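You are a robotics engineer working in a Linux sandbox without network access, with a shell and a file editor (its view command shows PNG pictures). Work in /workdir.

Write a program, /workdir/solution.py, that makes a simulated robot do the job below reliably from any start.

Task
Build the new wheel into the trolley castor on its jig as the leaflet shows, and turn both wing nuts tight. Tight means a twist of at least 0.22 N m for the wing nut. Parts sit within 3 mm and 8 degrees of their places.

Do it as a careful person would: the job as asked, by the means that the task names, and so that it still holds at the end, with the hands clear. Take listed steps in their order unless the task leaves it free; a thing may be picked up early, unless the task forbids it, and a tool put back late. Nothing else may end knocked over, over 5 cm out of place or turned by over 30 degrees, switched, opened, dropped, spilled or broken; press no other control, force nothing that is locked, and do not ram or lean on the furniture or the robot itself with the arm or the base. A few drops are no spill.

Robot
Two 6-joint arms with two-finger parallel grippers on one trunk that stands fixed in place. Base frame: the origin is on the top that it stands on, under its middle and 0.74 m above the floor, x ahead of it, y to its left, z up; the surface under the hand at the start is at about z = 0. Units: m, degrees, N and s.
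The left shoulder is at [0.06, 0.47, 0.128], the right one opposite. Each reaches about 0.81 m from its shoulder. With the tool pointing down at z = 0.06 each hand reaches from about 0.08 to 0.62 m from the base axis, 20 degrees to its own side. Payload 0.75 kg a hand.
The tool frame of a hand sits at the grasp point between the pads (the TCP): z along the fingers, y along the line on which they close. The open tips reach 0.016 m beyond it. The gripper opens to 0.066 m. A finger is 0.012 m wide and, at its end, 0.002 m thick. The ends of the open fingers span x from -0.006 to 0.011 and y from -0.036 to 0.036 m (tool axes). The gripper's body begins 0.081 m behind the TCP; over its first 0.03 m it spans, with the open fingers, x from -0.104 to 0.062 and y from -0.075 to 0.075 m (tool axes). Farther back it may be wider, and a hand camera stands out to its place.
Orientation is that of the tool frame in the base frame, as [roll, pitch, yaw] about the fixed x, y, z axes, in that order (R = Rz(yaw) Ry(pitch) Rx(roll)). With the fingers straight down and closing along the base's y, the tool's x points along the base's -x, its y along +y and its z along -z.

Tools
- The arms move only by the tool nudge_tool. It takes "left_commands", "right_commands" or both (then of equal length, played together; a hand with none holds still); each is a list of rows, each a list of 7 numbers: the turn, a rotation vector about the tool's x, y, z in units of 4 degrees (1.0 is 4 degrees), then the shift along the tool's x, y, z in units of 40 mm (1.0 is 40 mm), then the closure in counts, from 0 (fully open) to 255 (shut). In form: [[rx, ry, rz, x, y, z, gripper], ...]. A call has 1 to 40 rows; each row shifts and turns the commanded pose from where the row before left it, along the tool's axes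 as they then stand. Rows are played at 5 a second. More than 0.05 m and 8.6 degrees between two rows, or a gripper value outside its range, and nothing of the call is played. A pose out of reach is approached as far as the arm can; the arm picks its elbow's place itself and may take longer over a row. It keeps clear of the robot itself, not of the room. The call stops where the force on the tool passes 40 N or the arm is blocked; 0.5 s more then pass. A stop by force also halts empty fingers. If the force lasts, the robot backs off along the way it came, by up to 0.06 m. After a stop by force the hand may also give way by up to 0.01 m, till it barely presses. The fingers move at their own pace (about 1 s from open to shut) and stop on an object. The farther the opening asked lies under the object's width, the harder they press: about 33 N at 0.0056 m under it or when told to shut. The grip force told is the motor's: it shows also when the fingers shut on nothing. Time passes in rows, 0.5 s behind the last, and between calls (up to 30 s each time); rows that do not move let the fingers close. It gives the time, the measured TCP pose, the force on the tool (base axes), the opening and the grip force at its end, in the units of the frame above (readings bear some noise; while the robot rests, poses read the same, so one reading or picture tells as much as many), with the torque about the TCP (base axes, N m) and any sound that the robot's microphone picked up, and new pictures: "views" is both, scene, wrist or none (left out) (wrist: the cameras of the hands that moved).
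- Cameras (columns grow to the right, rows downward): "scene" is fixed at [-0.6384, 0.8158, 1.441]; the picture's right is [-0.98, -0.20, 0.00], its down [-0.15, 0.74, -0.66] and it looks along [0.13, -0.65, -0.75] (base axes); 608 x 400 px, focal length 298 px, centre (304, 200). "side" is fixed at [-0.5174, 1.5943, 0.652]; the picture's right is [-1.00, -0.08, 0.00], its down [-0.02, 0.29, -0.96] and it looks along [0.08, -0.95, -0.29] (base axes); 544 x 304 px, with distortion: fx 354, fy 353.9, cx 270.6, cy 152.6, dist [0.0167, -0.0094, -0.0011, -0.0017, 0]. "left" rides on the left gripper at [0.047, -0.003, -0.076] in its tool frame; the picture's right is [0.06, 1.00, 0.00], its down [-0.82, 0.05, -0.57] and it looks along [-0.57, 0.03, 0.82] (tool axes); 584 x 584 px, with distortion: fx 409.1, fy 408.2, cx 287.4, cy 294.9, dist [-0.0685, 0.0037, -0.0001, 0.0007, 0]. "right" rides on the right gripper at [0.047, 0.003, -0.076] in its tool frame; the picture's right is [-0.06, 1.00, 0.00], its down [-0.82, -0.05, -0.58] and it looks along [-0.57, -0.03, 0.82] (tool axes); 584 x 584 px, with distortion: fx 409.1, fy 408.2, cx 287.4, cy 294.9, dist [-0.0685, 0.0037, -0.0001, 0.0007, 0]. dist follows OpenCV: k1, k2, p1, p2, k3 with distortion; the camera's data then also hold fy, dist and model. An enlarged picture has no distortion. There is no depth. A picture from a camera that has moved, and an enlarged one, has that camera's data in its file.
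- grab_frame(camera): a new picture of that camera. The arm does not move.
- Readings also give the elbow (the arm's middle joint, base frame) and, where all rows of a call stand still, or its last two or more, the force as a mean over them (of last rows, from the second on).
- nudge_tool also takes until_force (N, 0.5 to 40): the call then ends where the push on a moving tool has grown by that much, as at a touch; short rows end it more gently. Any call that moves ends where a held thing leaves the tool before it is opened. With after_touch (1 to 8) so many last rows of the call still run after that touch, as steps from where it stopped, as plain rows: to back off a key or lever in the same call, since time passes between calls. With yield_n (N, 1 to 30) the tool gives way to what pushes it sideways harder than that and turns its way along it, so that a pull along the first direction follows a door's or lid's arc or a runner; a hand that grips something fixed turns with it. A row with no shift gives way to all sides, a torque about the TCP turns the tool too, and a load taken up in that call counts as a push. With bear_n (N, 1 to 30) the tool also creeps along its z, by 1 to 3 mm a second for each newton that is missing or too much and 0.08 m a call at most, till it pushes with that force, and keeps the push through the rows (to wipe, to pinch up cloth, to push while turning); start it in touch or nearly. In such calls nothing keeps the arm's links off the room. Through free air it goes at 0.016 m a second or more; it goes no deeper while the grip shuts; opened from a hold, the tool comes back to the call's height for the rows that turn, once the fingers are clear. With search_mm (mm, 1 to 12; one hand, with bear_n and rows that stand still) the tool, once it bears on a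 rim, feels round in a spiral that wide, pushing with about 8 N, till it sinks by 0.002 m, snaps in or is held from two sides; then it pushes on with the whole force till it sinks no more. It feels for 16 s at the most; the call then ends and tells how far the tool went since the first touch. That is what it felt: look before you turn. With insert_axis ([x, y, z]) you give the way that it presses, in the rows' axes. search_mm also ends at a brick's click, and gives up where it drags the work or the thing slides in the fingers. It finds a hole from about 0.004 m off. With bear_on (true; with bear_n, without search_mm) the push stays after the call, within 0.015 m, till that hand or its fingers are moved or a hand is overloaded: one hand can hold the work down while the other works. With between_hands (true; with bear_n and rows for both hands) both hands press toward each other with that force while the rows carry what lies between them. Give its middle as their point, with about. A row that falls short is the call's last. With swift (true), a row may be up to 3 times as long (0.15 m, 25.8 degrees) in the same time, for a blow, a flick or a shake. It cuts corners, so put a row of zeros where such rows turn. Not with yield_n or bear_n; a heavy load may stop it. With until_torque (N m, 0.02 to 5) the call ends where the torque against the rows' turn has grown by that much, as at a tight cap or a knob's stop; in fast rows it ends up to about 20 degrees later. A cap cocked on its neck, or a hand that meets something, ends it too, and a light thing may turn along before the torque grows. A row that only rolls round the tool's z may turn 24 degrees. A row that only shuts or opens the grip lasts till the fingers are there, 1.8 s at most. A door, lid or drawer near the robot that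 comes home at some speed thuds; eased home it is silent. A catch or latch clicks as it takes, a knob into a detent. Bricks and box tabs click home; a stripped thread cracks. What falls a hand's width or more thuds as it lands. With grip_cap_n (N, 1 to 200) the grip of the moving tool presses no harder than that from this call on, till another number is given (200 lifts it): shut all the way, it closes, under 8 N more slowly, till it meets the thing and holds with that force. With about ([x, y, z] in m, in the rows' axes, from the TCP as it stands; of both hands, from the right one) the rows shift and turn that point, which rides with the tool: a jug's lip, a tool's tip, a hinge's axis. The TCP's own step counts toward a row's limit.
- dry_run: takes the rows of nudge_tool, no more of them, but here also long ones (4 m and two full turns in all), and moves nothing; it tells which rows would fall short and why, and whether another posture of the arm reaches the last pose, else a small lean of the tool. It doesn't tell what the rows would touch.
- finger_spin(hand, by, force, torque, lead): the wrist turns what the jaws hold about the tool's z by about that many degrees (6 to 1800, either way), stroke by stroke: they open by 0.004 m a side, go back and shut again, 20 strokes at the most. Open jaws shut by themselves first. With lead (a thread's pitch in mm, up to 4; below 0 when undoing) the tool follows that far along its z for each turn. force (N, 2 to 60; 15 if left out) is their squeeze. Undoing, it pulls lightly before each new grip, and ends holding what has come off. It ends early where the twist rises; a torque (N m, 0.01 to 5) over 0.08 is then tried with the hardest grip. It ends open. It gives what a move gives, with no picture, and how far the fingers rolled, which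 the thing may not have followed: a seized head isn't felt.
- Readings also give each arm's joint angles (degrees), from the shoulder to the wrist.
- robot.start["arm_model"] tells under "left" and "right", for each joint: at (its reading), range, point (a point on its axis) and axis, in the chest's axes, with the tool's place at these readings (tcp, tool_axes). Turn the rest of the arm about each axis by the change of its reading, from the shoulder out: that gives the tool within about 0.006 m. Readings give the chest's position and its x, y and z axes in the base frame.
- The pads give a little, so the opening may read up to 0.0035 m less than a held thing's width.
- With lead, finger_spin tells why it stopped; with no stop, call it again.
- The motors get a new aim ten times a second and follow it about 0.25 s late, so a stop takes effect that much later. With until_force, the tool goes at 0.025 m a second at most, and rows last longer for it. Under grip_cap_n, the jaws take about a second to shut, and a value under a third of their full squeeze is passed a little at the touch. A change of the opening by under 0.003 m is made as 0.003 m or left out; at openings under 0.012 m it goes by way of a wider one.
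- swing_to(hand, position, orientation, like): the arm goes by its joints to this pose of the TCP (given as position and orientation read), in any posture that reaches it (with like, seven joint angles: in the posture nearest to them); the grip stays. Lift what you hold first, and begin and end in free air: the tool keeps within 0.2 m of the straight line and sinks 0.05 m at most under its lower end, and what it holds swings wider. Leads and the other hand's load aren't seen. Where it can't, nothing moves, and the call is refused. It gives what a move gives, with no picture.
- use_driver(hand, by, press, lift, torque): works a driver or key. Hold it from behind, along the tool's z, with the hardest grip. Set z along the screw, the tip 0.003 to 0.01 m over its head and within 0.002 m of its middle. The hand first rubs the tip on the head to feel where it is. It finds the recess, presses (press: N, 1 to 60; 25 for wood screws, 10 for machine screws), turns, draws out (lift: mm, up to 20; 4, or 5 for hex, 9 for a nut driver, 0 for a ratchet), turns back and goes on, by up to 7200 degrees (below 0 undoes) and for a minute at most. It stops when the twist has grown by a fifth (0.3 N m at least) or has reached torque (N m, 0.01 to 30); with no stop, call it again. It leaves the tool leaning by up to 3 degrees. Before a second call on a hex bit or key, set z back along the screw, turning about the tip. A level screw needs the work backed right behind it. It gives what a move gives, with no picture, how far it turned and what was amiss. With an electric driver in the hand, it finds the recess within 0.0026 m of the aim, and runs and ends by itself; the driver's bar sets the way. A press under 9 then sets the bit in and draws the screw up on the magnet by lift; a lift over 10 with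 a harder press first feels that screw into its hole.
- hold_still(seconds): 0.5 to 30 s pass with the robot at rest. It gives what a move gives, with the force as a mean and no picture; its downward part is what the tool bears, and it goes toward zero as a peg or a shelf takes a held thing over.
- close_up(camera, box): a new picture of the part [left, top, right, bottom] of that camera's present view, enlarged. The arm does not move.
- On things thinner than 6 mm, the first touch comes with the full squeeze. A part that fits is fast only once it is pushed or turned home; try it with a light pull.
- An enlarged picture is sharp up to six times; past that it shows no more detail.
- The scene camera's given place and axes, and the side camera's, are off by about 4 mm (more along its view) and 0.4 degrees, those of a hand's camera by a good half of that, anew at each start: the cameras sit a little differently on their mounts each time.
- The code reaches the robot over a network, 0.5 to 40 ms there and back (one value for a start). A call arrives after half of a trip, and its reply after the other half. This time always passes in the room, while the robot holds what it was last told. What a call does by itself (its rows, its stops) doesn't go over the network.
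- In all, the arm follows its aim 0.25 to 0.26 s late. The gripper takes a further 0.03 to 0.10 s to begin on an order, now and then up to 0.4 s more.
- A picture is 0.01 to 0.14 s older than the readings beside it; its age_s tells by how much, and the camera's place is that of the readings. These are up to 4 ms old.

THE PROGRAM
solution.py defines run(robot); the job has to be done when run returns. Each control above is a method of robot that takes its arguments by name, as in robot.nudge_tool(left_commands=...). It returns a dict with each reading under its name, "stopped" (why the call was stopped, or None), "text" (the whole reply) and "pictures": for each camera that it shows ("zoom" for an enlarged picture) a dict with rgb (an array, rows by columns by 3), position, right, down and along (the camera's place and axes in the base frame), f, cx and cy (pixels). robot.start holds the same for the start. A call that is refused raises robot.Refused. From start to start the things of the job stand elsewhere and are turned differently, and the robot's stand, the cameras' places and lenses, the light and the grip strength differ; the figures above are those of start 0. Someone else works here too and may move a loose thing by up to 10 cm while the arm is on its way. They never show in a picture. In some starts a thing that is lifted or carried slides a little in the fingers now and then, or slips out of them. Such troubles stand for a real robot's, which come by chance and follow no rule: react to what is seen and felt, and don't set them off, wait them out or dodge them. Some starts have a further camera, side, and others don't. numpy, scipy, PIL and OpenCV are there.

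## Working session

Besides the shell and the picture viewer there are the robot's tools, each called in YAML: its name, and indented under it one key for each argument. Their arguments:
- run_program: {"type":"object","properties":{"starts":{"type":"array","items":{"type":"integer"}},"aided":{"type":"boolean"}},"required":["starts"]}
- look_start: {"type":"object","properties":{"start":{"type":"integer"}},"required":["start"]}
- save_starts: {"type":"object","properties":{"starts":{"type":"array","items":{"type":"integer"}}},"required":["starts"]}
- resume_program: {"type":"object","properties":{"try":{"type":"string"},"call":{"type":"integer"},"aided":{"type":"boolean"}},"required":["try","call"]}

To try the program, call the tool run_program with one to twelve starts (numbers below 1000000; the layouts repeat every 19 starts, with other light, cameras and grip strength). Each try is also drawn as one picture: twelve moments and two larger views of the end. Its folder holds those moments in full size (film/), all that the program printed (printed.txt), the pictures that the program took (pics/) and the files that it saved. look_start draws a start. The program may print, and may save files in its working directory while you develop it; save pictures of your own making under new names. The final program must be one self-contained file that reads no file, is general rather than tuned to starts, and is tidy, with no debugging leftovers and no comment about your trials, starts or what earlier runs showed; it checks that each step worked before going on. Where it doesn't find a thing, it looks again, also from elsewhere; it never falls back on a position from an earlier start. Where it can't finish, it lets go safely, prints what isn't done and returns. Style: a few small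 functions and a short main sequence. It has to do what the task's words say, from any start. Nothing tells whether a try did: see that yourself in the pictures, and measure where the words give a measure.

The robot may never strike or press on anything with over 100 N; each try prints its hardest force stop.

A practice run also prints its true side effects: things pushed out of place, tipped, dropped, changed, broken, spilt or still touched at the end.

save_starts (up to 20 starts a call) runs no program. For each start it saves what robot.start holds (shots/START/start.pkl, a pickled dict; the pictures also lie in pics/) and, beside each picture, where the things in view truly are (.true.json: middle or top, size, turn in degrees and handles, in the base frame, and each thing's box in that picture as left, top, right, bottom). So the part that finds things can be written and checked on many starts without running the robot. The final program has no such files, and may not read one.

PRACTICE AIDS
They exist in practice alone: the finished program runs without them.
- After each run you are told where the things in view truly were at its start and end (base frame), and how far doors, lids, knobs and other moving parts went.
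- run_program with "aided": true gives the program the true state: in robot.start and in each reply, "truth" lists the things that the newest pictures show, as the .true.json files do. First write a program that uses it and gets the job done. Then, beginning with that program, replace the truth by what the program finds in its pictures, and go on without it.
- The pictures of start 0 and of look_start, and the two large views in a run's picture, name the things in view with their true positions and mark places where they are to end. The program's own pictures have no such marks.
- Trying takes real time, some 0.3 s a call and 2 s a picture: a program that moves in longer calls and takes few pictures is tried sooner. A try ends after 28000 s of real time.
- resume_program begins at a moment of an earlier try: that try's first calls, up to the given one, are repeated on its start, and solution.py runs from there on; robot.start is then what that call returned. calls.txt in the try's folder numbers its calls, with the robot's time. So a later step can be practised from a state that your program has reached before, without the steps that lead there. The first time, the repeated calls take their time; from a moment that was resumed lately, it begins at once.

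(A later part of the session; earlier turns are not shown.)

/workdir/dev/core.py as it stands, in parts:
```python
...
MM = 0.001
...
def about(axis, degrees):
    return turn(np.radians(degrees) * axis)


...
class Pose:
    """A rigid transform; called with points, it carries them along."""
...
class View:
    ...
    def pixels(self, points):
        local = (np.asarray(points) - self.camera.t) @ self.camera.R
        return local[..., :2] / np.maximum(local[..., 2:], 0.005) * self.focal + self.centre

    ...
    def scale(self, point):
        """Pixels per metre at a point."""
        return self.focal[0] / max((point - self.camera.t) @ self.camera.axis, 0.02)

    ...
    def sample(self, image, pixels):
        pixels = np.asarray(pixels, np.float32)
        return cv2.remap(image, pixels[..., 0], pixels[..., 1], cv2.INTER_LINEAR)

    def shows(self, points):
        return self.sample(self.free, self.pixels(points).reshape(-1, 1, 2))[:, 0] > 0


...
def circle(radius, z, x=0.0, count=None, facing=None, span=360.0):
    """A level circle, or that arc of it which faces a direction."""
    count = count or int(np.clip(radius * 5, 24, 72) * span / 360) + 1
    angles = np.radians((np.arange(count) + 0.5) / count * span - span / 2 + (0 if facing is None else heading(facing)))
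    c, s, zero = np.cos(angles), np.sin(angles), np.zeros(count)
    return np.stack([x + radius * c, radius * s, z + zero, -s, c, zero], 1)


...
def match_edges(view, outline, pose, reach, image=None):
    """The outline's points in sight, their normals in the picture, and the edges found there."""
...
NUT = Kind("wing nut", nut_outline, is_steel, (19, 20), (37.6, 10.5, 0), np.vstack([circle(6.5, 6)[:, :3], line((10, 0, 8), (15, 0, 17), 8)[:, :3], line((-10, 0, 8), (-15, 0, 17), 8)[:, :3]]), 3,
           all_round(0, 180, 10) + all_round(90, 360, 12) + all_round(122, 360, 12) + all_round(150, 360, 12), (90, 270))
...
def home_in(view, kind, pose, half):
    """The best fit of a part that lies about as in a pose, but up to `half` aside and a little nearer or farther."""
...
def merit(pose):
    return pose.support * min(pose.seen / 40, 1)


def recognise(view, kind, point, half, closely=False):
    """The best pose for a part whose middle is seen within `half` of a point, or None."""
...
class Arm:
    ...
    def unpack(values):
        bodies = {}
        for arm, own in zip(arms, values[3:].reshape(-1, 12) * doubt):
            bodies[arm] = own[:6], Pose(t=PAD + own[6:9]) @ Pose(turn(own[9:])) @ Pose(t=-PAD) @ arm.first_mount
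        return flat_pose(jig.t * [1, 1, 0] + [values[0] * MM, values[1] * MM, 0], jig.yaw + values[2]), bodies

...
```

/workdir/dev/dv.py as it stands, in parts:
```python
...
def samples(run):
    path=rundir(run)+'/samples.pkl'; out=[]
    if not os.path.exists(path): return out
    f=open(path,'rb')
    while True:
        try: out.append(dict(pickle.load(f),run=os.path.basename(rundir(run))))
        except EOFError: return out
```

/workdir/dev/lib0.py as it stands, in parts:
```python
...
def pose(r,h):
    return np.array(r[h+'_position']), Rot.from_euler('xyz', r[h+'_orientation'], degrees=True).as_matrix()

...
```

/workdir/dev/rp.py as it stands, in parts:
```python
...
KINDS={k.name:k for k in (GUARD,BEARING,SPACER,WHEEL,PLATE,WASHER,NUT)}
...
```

View /workdir/pics/a.png

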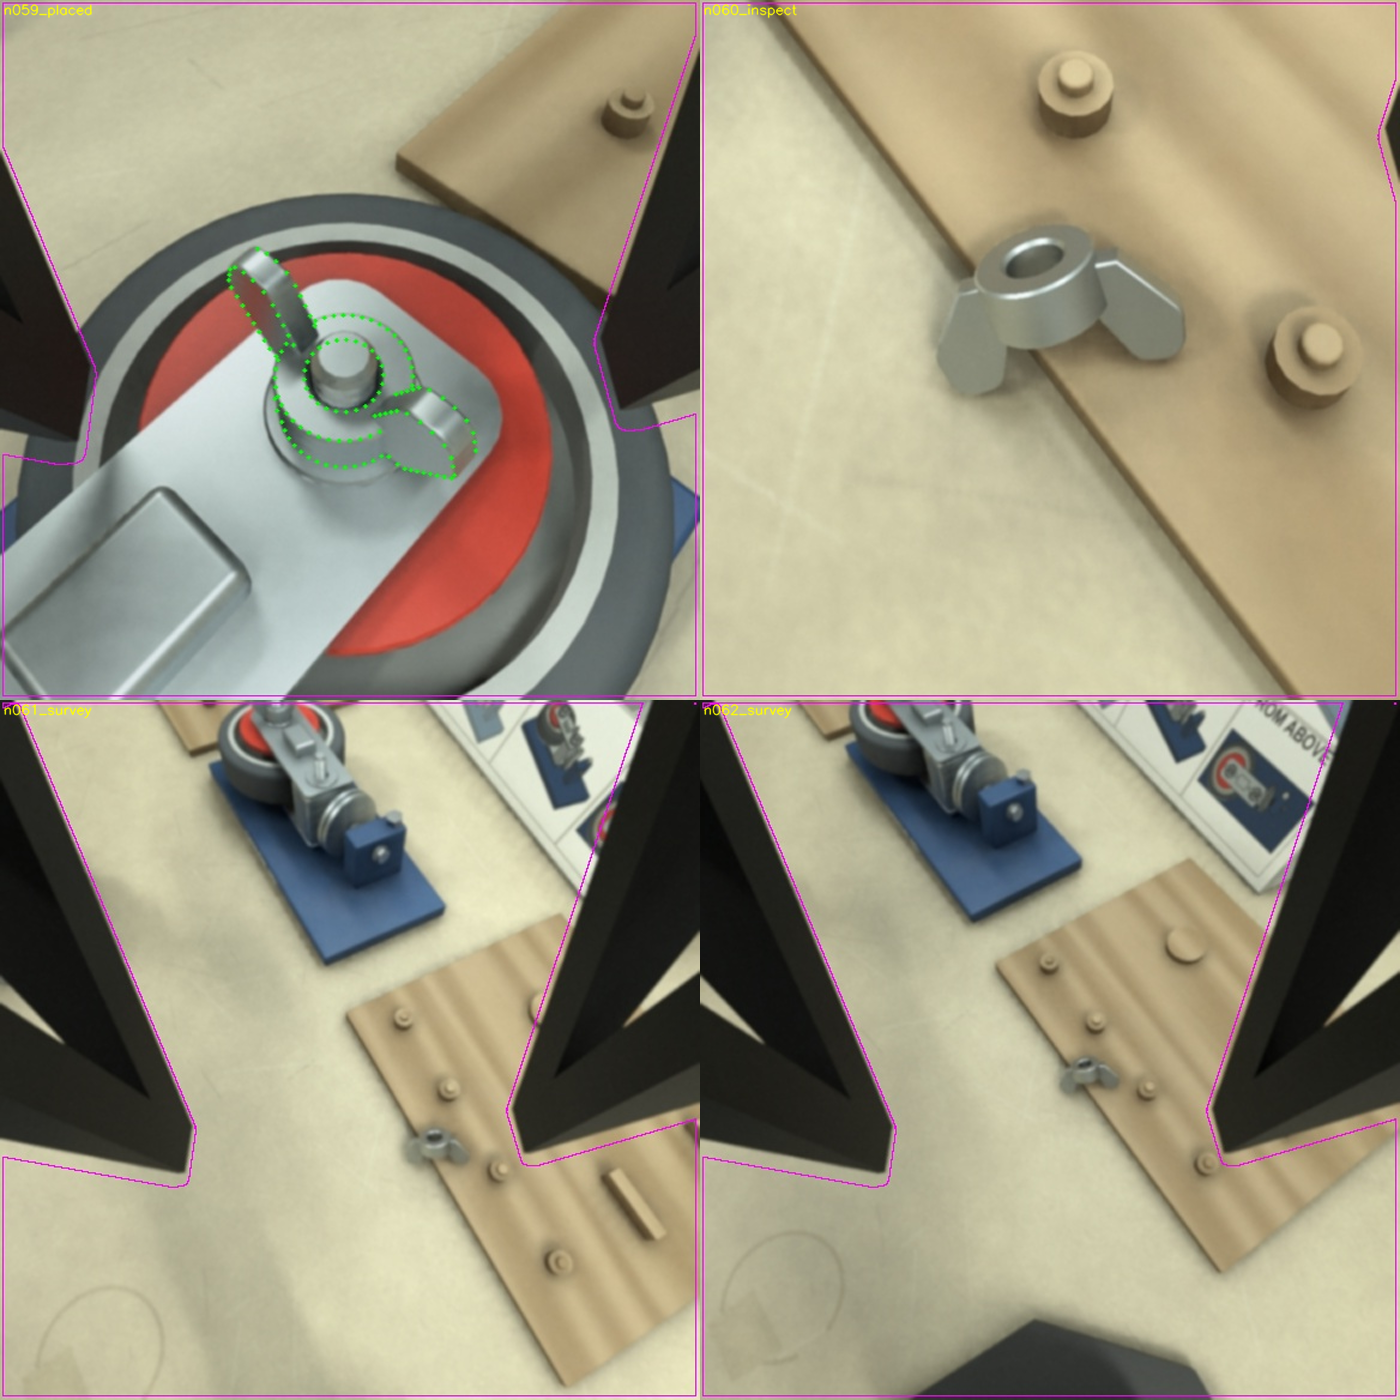

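```bash
cd /workdir && cat > dev/y5.py <<'EOF'
from rp import *
import core
from multiprocessing import Pool
cv2.setNumThreads(1)
def share(view,kind,pose):
    face=pose(kind.face); face=face[view.shows(face)]
    return view.sample(kind.colour(view).astype(np.float32),view.pixels(face)[:,None]).mean() if len(face) else 0
def one(run):
    core.has_colour=lambda *a:True; out=[]
    for s in samples(run):
        if s['tag']=='inspect' and s['kind'] in sys.argv[1].split(','):
            v=unpack(s['view']); k=KINDS[s['kind']]; part=recognise(v,k,s['point'],18*MM,closely=True)
            if merit(part)<0.8: part=max(part,recognise(v,k,part(k.middle),8*MM,closely=True),key=merit)
            out.append((k.name[:6],int(100*merit(part)),int(100*share(v,k,part)),round(part.tilt)))
    return run,out
if __name__=='__main__':
    for r,o in Pool(2).map(one,sys.argv[2:]): print(r,' '.join(f'{k[:2]}{m}/c{c}/t{t}' for k,m,c,t in o))
EOF
python3 dev/y5.py "wing nut,washer,side plate,bearing" 24:47 24:36 23:9 23:10 24:30 24:37
```

```text
24:47 be100/c100/t0 be100/c100/t0 si87/c100/t0 wa100/c100/t0 wa100/c100/t0 wi85/c83/t1 wi59/c53/t140 wi30/c16/t87 wi33/c20/t1 wi59/c46/t141 wi54/c53/t140 wi31/c70/t93 wi43/c95/t3 wi40/c37/t2 wi31/c66/t88 wi57/c48/t141 wi57/c42/t141 wi38/c32/t3 wi38/c41/t91 wi33/c71/t89 wi34/c31/t2 wi59/c37/t141 wi63/c39/t141 wi41/c71/t84 wi38/c34/t7 wi32/c64/t3 wi41/c95/t8 wi32/c48/t87 wi27/c81/t90 wi68/c38/t139 wi60/c43/t141 wi36/c51/t92 wi36/c46/t92 wi33/c47/t1 wi45/c94/t5 wi62/c54/t142
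24:36 be100/c100/t0 be100/c100/t0 si97/c100/t1 wa100/c100/t0 wa100/c100/t0 wi78/c100/t1 wi88/c100/t121 wi84/c89/t121 wi84/c89/t121 wi82/c88/t121 wi86/c89/t121 wi89/c100/t121 wi81/c88/t121 wi87/c100/t121 wi90/c100/t121 wi73/c100/t90 wi80/c99/t1
23:9 be100/c100/t0 be100/c100/t0 si85/c100/t1 wa100/c100/t0 wa100/c100/t0 wi44/c72/t2 wi21/c32/t97 wi50/c72/t4 wi40/c100/t82 wi89/c86/t1 wi42/c73/t12 wi68/c68/t140 wi66/c66/t140 wi68/c70/t139 wi68/c68/t140 wi73/c63/t139 wi70/c65/t139 wi50/c72/t6 wi67/c65/t140 wi63/c76/t139
23:10 be100/c100/t4 be100/c100/t0 be30/c0/t4 be75/c100/t3 be100/c100/t0 si94/c100/t1 si43/c100/t0 si44/c100/t1 si89/c100/t1 wa100/c100/t0 wa100/c100/t0 wi15/c68/t5 wi3/c0/t122 wi46/c2/t1 wi35/c32/t125 wi50/c95/t85 wi30/c91/t3 wi26/c86/t148 wi42/c2/t4 wi54/c0/t7 wi1/c0/t123 wi30/c100/t151 wi0/c0/t150 wi22/c100/t113 wi84/c100/t121 wi87/c100/t121 wi87/c100/t121 wi87/c100/t121 wi86/c100/t121 wi85/c100/t121 wi85/c100/t121 wi84/c100/t121
24:30 be100/c100/t0 be100/c100/t0 si99/c100/t0 wa100/c100/t0 wa100/c100/t0 wi85/c95/t1 wi84/c95/t1 wi83/c84/t1
24:37 be100/c100/t0 be100/c100/t0 be100/c100/t0 si99/c100/t0 wa100/c100/t0 wa100/c100/t0 wi84/c84/t1 wi84/c100/t0 wi62/c100/t10
```

```bash
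cd /workdir && cat > /tmp/a.py <<'EOF'
import sys,time; sys.path.insert(0,'/workdir/dev')
from rp import *
import core
core.has_colour=lambda *a:True
def polish(view,kind,part):
    for degrees in (14,7):
        mid=part(kind.middle)
        turns=[about(axis,sign*degrees)@part.R for axis in np.eye(3) for sign in (-1,1)]
        part=max([part]+[home_in(view,kind,Pose(R,mid-R@kind.middle),3*MM) for R in turns],key=merit)
    return part
ims=[]
for run,idx in (('24:47',1),('24:47',5),('24:37',2),('23:9',6),('24:36',1),('24:36',10)):
    s=[s for s in samples(run) if s['tag']=='inspect' and s['kind']=='wing nut'][idx]
    v=unpack(s['view']); k=NUT; part=recognise(v,k,s['point'],18*MM,closely=True); m0=merit(part); t=time.time()
    part=polish(v,k,part); print(run,round(m0,2),round(merit(part),2),round(part.tilt),part.t.round(4),time.time()-t)
    near=max(0.2*MM*v.scale(part.t),0.8); pts,nn,found,off,st=match_edges(v,k.outline,part,2*near)
    c=v.pixels(part(k.middle)).astype(int); h=int(24*MM*v.scale(part.t)); S=530/(2*h)
    im=cv2.resize(v.rgb[c[1]-h:c[1]+h,c[0]-h:c[0]+h,::-1].clip(0,255).astype(np.uint8),(530,530),interpolation=cv2.INTER_CUBIC)
    for q,o,w in zip(v.pixels(part(pts)),off,st):
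        cv2.circle(im,tuple(((q-c+h+0.5)*S).astype(int).tolist()),2,(0,255,0) if abs(o)<near and w>0.03 else (0,0,255),-1)
    ims.append(im)
cv2.imwrite('/workdir/pics/a.png',np.vstack([np.hstack(ims[:3]),np.hstack(ims[3:])]))
EOF
python3 /tmp/a.py
```

```text
24:47 0.59 0.78 138 [ 0.1957 -0.2607  0.0222] 0.731320858001709
24:47 0.54 0.72 138 [ 0.1955 -0.2608  0.0228] 0.7154853343963623
24:37 0.61 0.73 20 [ 0.1767 -0.2204  0.003 ] 0.695336103439331
23:9 0.6 0.76 139 [ 0.1957 -0.261   0.0223] 0.7013285160064697
24:36 0.89 0.89 121 [ 0.1134 -0.3096  0.0127] 0.7370932102203369
24:36 0.74 0.74 90 [ 0.0482 -0.1955  0.0075] 0.7207868099212646
```

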